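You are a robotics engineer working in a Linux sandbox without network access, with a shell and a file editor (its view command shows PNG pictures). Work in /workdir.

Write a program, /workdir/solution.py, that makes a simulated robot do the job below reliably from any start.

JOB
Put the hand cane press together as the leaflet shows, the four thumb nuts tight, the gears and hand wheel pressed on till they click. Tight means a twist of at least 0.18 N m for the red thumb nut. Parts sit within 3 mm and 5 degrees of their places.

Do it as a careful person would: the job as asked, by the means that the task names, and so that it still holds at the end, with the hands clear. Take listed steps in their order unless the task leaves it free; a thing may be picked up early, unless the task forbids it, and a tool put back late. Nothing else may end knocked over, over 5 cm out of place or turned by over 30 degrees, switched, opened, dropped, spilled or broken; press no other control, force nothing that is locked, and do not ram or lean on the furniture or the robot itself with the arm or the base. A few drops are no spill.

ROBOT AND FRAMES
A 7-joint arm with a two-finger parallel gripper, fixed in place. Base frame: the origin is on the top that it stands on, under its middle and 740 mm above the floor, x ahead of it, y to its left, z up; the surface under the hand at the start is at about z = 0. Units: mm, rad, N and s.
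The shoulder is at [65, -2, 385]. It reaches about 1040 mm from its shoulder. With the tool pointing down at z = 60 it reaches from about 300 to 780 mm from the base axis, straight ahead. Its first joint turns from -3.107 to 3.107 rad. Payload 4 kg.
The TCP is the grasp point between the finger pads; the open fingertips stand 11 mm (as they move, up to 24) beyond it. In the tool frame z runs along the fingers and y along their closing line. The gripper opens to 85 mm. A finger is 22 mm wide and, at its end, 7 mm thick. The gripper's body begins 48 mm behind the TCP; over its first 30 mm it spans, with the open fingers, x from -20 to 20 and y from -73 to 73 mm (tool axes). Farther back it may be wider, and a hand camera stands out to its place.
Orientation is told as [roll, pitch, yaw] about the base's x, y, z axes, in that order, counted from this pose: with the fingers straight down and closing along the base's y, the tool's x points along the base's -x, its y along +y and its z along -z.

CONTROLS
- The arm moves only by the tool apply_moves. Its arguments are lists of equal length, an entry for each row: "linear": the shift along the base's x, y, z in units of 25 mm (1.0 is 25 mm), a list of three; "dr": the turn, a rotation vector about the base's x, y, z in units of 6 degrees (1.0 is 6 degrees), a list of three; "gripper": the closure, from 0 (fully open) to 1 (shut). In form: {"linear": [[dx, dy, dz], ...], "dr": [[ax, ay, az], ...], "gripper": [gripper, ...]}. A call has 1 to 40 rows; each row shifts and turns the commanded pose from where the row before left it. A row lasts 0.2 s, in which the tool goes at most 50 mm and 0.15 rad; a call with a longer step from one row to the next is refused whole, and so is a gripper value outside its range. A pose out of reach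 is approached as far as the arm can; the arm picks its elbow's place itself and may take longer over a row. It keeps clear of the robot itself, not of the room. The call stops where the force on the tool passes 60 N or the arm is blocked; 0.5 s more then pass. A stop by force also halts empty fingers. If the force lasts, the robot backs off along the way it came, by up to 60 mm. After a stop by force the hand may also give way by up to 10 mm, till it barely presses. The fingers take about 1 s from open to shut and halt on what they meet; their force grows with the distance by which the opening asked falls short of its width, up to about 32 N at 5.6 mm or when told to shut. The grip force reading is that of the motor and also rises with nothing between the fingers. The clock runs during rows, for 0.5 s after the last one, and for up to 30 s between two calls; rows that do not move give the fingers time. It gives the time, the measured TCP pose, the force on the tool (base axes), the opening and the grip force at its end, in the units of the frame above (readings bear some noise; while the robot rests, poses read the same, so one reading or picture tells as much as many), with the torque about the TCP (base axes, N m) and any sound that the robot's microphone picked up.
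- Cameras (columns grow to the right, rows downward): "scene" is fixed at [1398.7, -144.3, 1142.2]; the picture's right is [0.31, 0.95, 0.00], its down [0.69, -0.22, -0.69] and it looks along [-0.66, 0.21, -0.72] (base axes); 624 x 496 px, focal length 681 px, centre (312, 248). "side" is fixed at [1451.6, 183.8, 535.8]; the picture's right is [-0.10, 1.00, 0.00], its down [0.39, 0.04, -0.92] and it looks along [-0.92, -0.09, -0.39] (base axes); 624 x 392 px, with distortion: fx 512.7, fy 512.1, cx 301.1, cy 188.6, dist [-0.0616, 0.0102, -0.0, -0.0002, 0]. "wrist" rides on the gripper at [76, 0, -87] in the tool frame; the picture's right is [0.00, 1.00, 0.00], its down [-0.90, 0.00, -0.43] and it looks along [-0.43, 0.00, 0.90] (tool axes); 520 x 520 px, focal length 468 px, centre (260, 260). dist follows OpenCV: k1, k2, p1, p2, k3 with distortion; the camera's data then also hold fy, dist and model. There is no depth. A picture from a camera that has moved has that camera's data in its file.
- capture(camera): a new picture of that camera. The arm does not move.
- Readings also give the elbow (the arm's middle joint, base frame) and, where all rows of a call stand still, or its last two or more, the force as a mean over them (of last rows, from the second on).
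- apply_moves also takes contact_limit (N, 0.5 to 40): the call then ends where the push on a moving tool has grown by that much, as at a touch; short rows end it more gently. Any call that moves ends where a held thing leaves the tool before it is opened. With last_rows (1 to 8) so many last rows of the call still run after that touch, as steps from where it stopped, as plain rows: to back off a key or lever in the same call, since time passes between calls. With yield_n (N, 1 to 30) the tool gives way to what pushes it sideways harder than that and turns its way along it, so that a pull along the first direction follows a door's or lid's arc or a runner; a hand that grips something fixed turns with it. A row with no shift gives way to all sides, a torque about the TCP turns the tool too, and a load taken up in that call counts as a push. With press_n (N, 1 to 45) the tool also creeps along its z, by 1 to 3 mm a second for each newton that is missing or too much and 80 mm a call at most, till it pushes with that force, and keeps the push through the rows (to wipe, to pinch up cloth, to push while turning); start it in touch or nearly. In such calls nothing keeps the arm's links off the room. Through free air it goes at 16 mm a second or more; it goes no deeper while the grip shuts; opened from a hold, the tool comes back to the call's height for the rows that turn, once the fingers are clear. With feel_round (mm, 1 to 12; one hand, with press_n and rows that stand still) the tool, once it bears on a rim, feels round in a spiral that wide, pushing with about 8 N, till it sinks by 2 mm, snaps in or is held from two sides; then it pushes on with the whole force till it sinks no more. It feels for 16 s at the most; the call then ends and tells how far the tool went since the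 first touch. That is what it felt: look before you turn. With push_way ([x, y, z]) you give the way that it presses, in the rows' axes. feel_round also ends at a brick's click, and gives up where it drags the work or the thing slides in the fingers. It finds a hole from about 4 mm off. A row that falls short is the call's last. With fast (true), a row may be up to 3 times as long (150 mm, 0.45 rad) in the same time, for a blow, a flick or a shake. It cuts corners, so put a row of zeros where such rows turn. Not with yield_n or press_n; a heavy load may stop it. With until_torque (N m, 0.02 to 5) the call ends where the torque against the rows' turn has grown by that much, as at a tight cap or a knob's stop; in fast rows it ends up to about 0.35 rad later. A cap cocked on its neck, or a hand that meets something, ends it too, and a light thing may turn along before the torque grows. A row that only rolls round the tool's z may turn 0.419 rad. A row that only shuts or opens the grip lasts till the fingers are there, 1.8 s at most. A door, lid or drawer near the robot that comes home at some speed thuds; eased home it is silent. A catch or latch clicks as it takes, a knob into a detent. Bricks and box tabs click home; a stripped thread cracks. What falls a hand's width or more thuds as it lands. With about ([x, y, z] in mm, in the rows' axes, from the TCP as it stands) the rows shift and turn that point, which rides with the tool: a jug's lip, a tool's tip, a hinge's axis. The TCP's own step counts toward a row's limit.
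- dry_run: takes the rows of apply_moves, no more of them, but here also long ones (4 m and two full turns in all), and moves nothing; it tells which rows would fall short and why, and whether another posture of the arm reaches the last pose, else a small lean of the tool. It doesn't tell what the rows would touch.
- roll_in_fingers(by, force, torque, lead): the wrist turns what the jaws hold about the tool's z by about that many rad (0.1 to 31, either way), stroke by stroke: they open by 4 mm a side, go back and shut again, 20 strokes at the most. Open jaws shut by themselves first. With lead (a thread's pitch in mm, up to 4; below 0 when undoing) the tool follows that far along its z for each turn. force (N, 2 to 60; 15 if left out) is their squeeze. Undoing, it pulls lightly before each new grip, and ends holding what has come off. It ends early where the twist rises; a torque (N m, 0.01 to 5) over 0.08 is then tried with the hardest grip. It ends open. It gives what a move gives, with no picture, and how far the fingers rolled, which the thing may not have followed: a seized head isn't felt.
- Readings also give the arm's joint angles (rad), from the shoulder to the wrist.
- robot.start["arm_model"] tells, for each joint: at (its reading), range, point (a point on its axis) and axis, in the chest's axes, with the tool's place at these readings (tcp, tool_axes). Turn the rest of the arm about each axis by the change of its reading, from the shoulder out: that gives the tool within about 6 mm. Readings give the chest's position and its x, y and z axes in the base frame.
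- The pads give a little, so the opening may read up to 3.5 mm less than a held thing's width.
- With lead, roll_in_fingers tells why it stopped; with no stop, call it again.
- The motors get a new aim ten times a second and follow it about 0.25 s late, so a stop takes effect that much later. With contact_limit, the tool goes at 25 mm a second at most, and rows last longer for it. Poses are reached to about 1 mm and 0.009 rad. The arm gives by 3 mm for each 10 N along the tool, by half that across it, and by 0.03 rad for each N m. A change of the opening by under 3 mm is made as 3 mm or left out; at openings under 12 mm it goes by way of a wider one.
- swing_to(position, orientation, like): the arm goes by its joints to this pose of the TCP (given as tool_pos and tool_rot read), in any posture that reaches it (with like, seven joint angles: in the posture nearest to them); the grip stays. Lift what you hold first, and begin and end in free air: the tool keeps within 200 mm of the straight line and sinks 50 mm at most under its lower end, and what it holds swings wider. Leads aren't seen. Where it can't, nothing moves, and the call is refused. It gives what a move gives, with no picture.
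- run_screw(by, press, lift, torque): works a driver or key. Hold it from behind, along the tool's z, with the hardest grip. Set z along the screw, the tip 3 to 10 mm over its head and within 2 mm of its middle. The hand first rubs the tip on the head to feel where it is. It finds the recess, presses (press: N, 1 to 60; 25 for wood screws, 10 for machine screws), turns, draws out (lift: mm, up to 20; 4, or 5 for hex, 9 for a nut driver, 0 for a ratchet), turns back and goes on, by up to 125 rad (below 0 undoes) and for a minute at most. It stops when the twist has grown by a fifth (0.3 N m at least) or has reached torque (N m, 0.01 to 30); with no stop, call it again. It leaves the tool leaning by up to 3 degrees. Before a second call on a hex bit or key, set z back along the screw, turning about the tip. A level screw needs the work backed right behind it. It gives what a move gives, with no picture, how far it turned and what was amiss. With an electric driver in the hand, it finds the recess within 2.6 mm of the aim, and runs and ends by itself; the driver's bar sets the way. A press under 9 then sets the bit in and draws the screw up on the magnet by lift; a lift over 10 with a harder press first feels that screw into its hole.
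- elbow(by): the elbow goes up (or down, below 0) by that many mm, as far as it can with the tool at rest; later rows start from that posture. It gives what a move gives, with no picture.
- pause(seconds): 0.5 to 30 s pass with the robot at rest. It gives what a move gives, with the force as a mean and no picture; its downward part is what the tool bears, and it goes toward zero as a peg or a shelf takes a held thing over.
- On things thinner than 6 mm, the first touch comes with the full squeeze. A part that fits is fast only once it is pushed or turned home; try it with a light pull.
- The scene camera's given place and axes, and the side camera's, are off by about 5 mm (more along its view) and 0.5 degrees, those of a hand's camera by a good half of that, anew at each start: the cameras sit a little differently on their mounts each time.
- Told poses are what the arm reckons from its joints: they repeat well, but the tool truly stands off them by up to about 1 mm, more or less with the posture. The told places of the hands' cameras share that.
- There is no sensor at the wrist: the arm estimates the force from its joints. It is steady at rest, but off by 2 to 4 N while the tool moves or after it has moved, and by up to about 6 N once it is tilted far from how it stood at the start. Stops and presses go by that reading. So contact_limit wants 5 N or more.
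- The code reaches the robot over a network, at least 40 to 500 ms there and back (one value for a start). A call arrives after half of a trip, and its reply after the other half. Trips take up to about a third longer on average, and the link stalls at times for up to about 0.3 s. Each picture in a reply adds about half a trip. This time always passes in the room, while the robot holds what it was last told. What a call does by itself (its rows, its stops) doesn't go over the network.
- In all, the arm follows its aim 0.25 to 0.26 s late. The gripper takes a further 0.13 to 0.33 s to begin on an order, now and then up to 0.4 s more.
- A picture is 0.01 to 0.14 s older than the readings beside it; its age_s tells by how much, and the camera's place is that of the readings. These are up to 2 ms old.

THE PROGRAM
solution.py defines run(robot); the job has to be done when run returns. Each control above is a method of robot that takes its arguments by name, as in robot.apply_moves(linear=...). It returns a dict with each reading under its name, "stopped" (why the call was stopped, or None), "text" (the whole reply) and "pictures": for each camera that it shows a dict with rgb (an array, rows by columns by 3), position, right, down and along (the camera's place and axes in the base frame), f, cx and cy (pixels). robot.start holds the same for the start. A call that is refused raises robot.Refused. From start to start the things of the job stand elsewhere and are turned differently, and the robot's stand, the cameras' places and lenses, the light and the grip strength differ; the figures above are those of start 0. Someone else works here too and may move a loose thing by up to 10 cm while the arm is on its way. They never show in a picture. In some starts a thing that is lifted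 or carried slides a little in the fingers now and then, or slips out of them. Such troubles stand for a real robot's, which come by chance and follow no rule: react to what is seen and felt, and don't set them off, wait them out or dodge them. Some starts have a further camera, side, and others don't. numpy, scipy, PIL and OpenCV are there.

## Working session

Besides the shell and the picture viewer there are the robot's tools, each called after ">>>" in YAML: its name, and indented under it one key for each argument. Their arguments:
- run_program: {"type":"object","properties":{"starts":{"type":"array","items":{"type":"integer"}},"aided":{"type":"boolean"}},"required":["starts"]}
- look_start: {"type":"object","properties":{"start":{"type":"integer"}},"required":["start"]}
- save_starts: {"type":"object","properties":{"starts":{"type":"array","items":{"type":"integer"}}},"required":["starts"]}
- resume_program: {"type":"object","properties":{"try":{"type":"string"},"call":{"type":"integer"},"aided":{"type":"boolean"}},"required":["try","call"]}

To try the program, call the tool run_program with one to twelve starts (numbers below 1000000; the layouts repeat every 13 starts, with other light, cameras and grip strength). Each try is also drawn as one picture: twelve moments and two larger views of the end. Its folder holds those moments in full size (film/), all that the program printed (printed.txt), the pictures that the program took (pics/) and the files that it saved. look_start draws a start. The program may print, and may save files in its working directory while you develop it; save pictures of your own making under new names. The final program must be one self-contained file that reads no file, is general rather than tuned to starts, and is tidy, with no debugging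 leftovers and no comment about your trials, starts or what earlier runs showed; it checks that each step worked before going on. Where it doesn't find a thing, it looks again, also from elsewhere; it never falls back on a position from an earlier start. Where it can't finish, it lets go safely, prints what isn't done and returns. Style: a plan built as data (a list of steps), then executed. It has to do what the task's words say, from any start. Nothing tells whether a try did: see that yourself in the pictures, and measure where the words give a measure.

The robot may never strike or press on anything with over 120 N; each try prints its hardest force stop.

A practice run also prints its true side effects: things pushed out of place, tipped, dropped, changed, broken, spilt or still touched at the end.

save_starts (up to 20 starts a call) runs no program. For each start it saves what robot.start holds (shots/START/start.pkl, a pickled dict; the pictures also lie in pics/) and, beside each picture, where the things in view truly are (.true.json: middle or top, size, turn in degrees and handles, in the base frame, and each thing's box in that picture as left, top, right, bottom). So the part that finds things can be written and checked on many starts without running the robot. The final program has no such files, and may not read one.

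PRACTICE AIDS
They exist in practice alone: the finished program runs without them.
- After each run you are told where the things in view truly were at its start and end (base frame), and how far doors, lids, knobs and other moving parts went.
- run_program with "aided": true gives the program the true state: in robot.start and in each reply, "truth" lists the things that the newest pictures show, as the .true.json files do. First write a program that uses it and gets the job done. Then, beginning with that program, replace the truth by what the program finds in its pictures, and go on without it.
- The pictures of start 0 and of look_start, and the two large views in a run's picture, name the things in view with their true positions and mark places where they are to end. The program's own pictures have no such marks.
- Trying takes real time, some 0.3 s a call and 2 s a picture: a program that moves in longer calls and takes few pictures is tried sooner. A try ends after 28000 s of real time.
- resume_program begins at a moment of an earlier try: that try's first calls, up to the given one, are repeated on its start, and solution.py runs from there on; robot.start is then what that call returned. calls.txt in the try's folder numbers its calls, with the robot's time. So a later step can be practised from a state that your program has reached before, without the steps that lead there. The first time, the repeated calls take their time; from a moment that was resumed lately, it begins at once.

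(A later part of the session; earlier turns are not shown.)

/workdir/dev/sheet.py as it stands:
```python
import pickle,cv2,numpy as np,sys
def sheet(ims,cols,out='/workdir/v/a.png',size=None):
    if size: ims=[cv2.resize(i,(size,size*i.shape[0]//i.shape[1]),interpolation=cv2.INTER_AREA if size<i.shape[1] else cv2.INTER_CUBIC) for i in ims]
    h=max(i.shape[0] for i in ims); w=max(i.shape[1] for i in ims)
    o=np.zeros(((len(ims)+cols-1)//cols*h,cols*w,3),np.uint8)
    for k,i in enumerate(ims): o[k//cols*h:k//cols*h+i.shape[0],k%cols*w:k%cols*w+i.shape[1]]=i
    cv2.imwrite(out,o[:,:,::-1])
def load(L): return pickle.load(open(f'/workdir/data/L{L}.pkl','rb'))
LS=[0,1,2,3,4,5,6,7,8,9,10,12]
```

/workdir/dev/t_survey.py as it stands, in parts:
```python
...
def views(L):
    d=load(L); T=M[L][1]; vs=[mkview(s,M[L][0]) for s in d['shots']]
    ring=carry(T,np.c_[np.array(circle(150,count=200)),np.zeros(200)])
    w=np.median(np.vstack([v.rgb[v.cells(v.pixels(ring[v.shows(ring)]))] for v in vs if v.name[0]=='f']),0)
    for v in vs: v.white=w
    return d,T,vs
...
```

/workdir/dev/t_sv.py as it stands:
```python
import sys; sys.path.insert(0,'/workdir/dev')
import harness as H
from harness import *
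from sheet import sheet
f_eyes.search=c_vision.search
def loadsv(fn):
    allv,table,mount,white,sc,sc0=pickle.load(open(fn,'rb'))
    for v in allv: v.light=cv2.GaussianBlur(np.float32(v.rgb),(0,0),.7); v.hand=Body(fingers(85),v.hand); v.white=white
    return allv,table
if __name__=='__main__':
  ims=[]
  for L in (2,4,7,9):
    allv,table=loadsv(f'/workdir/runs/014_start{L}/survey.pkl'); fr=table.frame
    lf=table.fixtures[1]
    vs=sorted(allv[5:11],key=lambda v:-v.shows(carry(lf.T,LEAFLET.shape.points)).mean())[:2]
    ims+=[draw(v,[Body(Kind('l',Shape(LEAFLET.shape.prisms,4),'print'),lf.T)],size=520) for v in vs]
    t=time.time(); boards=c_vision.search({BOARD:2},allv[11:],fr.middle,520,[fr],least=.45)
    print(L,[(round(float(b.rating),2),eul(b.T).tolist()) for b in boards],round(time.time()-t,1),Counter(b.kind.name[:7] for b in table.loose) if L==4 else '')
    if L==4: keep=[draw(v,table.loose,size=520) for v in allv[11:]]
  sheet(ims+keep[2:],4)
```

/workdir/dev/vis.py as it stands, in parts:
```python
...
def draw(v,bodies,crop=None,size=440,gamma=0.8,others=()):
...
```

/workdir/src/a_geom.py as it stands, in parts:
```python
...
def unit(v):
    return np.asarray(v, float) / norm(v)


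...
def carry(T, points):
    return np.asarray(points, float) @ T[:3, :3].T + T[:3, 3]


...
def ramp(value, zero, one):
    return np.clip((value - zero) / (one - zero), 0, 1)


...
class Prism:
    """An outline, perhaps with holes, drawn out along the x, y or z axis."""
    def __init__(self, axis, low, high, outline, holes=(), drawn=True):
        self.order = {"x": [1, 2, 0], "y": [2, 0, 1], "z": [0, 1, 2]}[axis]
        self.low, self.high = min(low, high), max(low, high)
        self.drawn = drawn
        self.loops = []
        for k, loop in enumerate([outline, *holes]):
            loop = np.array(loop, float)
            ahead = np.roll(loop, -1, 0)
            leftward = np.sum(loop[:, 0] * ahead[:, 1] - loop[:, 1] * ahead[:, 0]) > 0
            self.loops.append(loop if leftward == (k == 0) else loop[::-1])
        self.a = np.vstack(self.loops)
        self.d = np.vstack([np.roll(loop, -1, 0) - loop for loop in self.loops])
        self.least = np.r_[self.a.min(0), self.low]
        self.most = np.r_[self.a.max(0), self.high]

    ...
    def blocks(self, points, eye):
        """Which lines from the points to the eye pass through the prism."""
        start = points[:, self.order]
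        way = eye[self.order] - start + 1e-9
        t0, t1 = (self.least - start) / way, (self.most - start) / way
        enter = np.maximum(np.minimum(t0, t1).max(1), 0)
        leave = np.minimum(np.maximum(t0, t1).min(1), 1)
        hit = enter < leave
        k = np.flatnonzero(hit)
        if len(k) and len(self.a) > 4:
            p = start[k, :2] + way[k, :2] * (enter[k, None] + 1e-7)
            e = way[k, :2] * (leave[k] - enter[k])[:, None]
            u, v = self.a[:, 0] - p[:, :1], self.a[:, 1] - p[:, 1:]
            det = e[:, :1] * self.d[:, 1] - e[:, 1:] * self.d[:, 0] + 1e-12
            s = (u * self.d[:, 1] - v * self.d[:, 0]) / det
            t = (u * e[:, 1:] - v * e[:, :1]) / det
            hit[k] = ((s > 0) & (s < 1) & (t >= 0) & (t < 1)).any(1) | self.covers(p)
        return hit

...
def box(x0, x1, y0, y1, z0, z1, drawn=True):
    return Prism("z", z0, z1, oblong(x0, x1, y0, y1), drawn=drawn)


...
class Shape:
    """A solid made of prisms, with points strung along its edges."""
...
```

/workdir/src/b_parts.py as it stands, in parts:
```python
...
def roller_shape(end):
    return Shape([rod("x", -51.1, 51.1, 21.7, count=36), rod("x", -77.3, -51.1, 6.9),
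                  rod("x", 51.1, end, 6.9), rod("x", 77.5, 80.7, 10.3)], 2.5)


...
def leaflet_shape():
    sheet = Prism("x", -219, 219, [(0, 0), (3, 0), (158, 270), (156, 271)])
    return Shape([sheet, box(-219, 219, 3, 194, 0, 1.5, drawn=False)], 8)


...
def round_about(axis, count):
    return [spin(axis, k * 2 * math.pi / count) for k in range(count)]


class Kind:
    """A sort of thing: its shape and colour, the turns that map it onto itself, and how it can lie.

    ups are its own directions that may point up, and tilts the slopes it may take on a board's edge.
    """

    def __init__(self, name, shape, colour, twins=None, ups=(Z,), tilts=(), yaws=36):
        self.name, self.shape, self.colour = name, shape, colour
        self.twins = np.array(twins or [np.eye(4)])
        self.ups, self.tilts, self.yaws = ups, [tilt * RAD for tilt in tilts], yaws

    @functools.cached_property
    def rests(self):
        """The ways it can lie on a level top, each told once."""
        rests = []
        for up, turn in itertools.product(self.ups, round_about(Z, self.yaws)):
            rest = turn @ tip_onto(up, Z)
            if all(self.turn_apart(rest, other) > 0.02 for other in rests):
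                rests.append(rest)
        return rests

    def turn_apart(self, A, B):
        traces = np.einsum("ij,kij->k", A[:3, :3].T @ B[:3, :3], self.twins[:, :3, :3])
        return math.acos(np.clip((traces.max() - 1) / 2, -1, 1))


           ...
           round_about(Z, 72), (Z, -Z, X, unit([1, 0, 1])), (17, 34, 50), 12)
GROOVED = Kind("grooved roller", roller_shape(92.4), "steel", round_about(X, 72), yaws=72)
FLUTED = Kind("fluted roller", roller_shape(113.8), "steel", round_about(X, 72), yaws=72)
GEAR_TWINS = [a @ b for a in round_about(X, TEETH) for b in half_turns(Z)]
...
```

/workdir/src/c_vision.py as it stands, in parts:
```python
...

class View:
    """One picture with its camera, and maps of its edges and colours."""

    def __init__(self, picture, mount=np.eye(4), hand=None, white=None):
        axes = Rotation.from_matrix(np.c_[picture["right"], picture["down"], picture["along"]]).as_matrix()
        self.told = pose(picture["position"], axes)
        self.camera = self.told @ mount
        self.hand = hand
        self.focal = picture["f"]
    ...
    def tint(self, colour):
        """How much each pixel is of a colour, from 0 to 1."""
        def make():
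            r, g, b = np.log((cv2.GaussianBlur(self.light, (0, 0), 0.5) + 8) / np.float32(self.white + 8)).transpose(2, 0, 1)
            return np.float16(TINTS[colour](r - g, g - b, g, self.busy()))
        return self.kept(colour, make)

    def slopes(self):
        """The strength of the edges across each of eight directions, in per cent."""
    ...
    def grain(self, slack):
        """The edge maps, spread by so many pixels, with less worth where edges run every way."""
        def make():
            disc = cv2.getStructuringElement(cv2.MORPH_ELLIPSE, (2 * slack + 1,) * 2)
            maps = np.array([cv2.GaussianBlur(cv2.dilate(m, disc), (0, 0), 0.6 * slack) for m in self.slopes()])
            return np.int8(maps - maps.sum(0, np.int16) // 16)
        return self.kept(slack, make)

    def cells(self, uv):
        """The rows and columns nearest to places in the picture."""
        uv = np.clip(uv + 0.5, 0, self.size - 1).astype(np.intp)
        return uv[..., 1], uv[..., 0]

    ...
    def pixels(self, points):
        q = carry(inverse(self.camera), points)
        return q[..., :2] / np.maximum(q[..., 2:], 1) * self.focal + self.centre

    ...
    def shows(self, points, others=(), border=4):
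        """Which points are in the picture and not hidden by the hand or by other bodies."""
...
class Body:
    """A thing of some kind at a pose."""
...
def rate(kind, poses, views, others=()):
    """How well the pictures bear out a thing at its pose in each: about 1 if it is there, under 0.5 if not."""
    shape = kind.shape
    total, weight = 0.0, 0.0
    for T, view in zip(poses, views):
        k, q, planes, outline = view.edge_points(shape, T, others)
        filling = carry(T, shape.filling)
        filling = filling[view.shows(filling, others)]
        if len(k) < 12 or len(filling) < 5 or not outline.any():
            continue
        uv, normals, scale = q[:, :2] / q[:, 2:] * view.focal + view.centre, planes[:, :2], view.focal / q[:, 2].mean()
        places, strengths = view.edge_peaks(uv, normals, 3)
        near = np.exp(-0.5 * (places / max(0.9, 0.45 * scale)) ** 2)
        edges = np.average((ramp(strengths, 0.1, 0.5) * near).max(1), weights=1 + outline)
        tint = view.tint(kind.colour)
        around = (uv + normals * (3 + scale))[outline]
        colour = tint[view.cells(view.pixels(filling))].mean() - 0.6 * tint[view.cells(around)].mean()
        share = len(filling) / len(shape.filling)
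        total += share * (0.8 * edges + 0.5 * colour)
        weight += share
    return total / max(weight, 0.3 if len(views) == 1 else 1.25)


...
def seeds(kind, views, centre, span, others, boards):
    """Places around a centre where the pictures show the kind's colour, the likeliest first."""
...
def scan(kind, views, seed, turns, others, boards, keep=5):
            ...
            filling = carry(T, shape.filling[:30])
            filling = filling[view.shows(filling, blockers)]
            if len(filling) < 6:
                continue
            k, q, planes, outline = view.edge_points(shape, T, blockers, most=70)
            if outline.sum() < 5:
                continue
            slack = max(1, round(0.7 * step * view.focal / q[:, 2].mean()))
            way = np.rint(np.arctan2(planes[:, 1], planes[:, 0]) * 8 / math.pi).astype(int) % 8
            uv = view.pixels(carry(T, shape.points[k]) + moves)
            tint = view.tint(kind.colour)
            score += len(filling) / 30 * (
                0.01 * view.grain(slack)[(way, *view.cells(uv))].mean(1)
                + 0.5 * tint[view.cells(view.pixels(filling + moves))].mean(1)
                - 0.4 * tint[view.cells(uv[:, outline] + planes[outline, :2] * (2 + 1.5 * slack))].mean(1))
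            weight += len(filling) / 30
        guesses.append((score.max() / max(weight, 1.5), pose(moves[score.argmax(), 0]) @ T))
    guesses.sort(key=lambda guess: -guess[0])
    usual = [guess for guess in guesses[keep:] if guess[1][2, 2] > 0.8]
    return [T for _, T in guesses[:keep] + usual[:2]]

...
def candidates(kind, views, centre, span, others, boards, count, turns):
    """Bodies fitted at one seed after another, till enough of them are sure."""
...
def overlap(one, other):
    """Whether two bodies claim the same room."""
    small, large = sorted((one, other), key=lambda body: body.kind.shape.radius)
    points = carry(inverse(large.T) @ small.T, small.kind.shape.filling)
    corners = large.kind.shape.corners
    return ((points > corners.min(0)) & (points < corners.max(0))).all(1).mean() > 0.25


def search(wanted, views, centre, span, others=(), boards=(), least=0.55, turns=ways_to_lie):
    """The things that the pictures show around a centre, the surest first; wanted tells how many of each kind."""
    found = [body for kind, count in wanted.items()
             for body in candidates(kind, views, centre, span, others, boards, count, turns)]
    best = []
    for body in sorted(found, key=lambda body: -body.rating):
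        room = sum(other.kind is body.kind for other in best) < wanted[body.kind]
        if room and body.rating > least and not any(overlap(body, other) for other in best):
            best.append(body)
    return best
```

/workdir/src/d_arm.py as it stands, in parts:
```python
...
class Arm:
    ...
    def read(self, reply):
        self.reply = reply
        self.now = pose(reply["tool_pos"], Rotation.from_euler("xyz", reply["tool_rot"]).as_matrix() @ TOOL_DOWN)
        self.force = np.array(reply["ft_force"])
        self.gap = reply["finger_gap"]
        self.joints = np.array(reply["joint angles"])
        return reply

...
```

View /workdir/v/a.png

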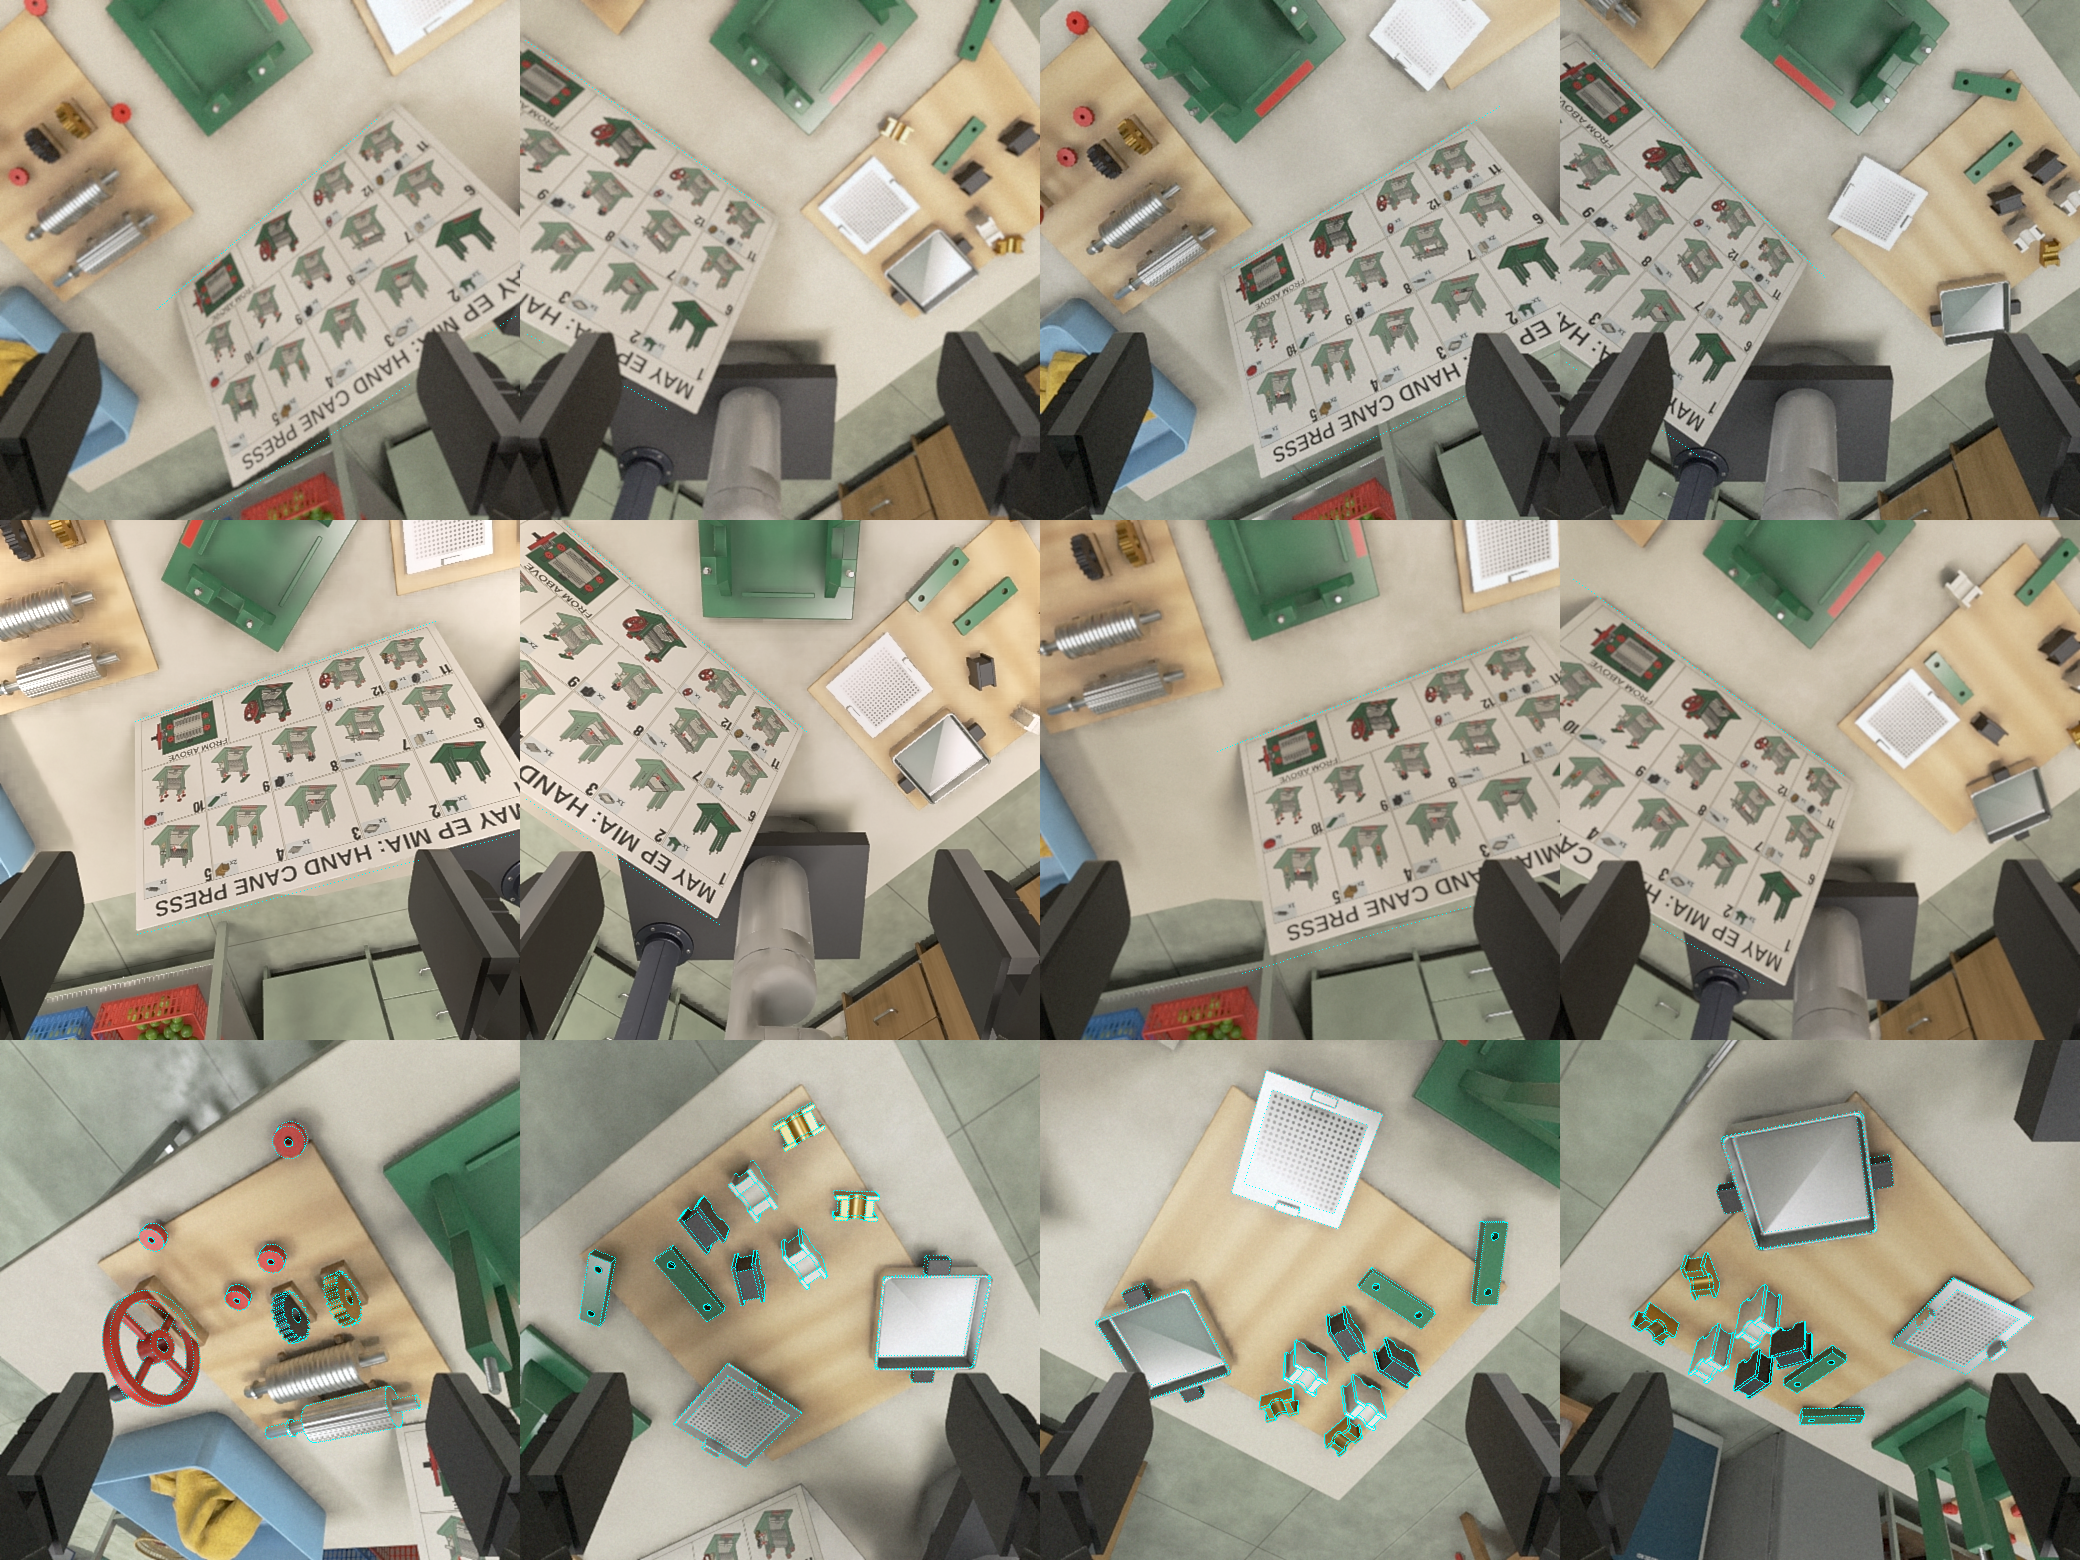

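```bash
cd /workdir && python - <<'EOF'
p='src/a_geom.py'; s=open(p).read()
s=s.replace('''        self.least = np.r_[self.a.min(0), self.low]
''','''        self.boxy = len(self.a) == 4 and not self.d.prod(1).any()
        self.least = np.r_[self.a.min(0), self.low]
''')
s=s.replace("if len(k) and len(self.a) > 4:","if len(k) and not self.boxy:")
open(p,'w').write(s)
EOF
cat > dev/t1.py <<'EOF'
from t_sv import *
ims=[]
for L in (2,4,7,9):
    allv,table=loadsv(f'/workdir/runs/014_start{L}/survey.pkl'); fr=table.frame
    def facing(kind,place,_):
        away=unit((place-fr.middle)*(1,1,0)); return [r for r in kind.rests if r[:3,1]@away>0.6]
    r=c_vision.search({LEAFLET:2},allv[5:11],fr.middle,560,[fr],least=.2,turns=facing)
    print(L,[(round(float(b.rating),2),eul(b.T).tolist()) for b in r]); lf=r[0]
    vs=sorted(allv[5:11],key=lambda v:-v.shows(carry(lf.T,LEAFLET.shape.points)).mean())[:2]
    ims+=[draw(v,[Body(Kind('l',Shape(LEAFLET.shape.prisms,3),'print'),lf.T)],size=520) for v in vs]
    if L==4:
        boards=c_vision.search({BOARD:2},allv[11:],fr.middle,520,[fr],least=.45)
        oth=[fr,lf]+[b for b in table.loose if b.kind in(WHEEL,PAN,SIEVE)]
        for k in (GROOVED,FLUTED):
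            print(seeds(k,allv[11:],fr.middle,560,oth,boards)[:8].round().tolist())
            print([(round(float(b.rating),2),eul(b.T)[[0,1,5]].tolist()) for b in candidates(k,allv[11:],fr.middle,560,oth,boards,1,ways_to_lie)][:8])
        keep=[cv2.cvtColor(np.uint8(255*np.float32(v.tint('steel'))),cv2.COLOR_GRAY2RGB) for v in allv[11:14]]+[allv[11].rgb]
sheet(ims+keep,4,size=440)
EOF
cd dev && OMP_NUM_THREADS=1 python t1.py
```

```text
2 [(0.54, [467.2, 136.9, -3.3, 0.0, 0.0, 53.4]), (0.36, [770.1, -162.1, -0.6, -0.0, -0.0, -135.1])]
4 [(0.75, [425.8, 138.8, -3.5, 0.0, 0.0, 42.5]), (0.36, [762.0, -98.7, 0.5, -0.0, 0.0, -134.7])]
[[642.0, 258.0, 27.0], [848.0, -26.0, 27.0], [500.0, -380.0, 27.0], [1032.0, 145.0, 27.0], [372.0, -465.0, 27.0], [351.0, -295.0, 27.0], [947.0, 45.0, 27.0], [429.0, -104.0, 27.0]]
[(0.94, [639.5, 242.9, 45.3]), (0.5, [865.4, -13.0, -134.8])]
[[640.0, 256.0, 27.0], [848.0, -24.0, 27.0], [505.0, -375.0, 27.0], [1032.0, 144.0, 27.0], [944.0, 40.0, 27.0], [433.0, -112.0, 27.0], [345.0, -32.0, 27.0], [632.0, 56.0, 27.0]]
[(0.97, [639.5, 243.0, 45.3]), (0.39, [833.2, -3.3, -134.7])]
7 [(0.73, [390.8, 120.5, -9.7, 0.0, 0.1, 48.8]), (0.37, [752.6, -106.8, 0.4, 0.0, 0.0, -134.6])]
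9 [(0.79, [379.5, 124.6, -10.5, 0.0, 0.0, 51.5]), (0.32, [709.0, -150.8, 2.6, -0.0, -0.0, -134.9])]
```

View /workdir/v/a.png

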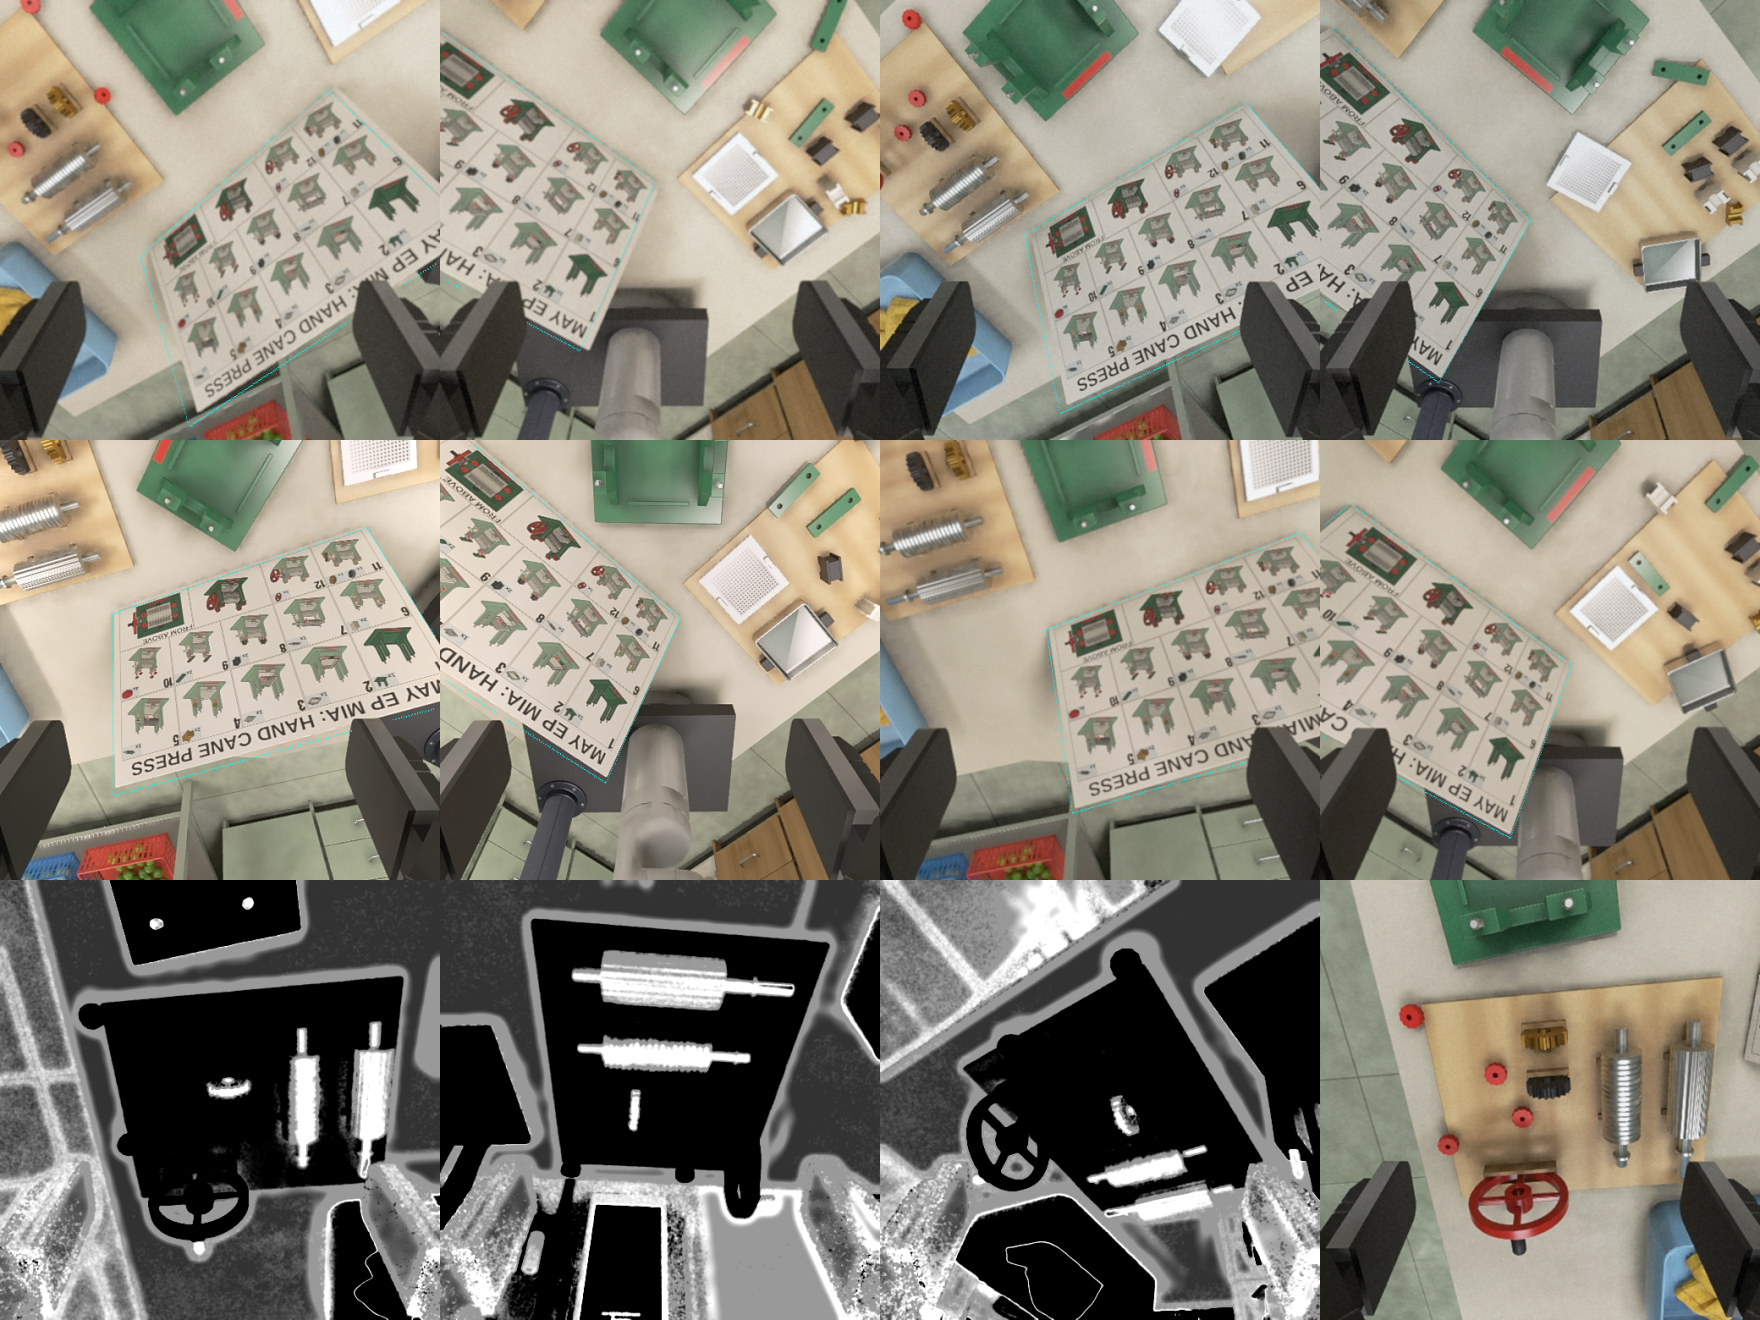

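```bash
cd /workdir && python - <<'EOF'
p='src/b_parts.py'; s=open(p).read()
s=s.replace('''    sheet = Prism("x", -219, 219, [(0, 0), (3, 0), (158, 270), (156, 271)])
    return Shape([sheet, box(-219, 219, 3, 194, 0, 1.5, drawn=False)], 8)''','''    sheet = Prism("x", -210, 210, [(0, 0), (3, 0), (151, 258), (149, 259)])
    return Shape([sheet, box(-210, 210, 3, 186, 0, 1.5, drawn=False)], 8)''')
s=s.replace('''ups are its own directions that may point up, and tilts the slopes it may take on a board's edge.
''','''ups are its own directions that may point up, and tilts the slopes it may take on a board's edge.
    ribs is 1 if it has grooves round its x axis, and -1 if the lack of them tells it from a like thing.
''')
s=s.replace("tilts=(), yaws=36):\n        self.name, self.shape, self.colour = name, shape, colour","tilts=(), yaws=36, ribs=0):\n        self.name, self.shape, self.colour, self.ribs = name, shape, colour, ribs")
s=s.replace('roller_shape(92.4), "steel", round_about(X, 72), yaws=72)','roller_shape(92.4), "steel", round_about(X, 72), yaws=72, ribs=1)')
s=s.replace('roller_shape(113.8), "steel", round_about(X, 72), yaws=72)','roller_shape(113.8), "steel", round_about(X, 72), yaws=72, ribs=-1)')
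open(p,'w').write(s)
p='src/c_vision.py'; s=open(p).read()
s=s.replace('''        share = len(filling) / len(shape.filling)
''','''        if kind.ribs:
            along = view.pixels(carry(T, X)) - view.pixels(T[:3, 3])
            ribbed = view.slopes()[(way_of(along), *view.cells(view.pixels(filling)))].mean()
            colour -= 0.5 * ramp(kind.ribs * (ribbed - 12), 6, -6)
        share = len(filling) / len(shape.filling)
''')
s=s.replace('''            way = np.rint(np.arctan2(planes[:, 1], planes[:, 0]) * 8 / math.pi).astype(int) % 8
''','')
s=s.replace("view.grain(slack)[(way, *view.cells(uv))]","view.grain(slack)[(way_of(planes), *view.cells(uv))]")
s=s.replace('''class View:''','''def way_of(directions):
    """Which of the eight edge maps belongs to each direction in the picture."""
    return np.rint(np.arctan2(directions[..., 1], directions[..., 0]) * 8 / math.pi).astype(int) % 8


class View:''')
s=s.replace('''            best.append(body)
    return best''','''            best.append(body)
    missing = Counter(wanted) - Counter(body.kind for body in best)
    if best and missing:
        best += search(missing, views, centre, span, [*others, *best], boards, least, turns)
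    return best''')
s=s.replace("not any(overlap(body, other) for other in best):\n            best","not any(overlap(body, other) for other in best + rivals):\n            best")
s=s.replace('''    best = []
    for body in sorted(found''','''    best, rivals = [], [body for body in others if body.kind in wanted or body.kind.ribs]
    for body in sorted(found''')
open(p,'w').write(s)
EOF
cat > dev/t1.py <<'EOF'
from t_survey import *
import c_vision
K={k.name:k for k in vars(c_vision).values() if isinstance(k,Kind)}
for L in LS:
    d,T,vs=views(L); f=pickle.load(open(f'/workdir/data/found{L}.pkl','rb'))[0]; r=[]
    for n,P in f:
        if 'roller' in n:
            r.append(n[:4]); fill=carry(P,K[n].shape.filling)
            for v in vs:
                if v.shows(fill).mean()>.7:
                    al=v.pixels(carry(P,X))-v.pixels(P[:3,3]); r.append(int(v.slopes()[(way_of(al),*v.cells(v.pixels(fill[v.shows(fill)])))].mean()))
    print(L,*r)
EOF
cd dev && OMP_NUM_THREADS=1 python t1.py
```

```text
0 flut 3 2 0 1 groo 21 19 5 20 20 14
1 flut 3 1 0 0 groo 14 8 13 12
2 flut 1 1 4 2 0 groo 26 21 9 21 14
3 flut 2 0 1 0 groo 12 22 22 17
4 flut 2 1 2 1 0 groo 20 21 14 18 15
5 flut 2 1 2 0 0 groo 10 24 7 19 9
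6 flut 2 0 2 1 0 groo 13 13 12 17
7 flut 2 0 0 0 groo 18 16 17 15
8 flut 2 0 2 1 0 groo 7 19 8 19 25
9 flut 4 0 0 0 0 groo 7 18 20 23
10 flut 1 0 0 1 0 groo 19 22 11 14
12 flut 1 0 0 1 groo 14 10 17 20
```

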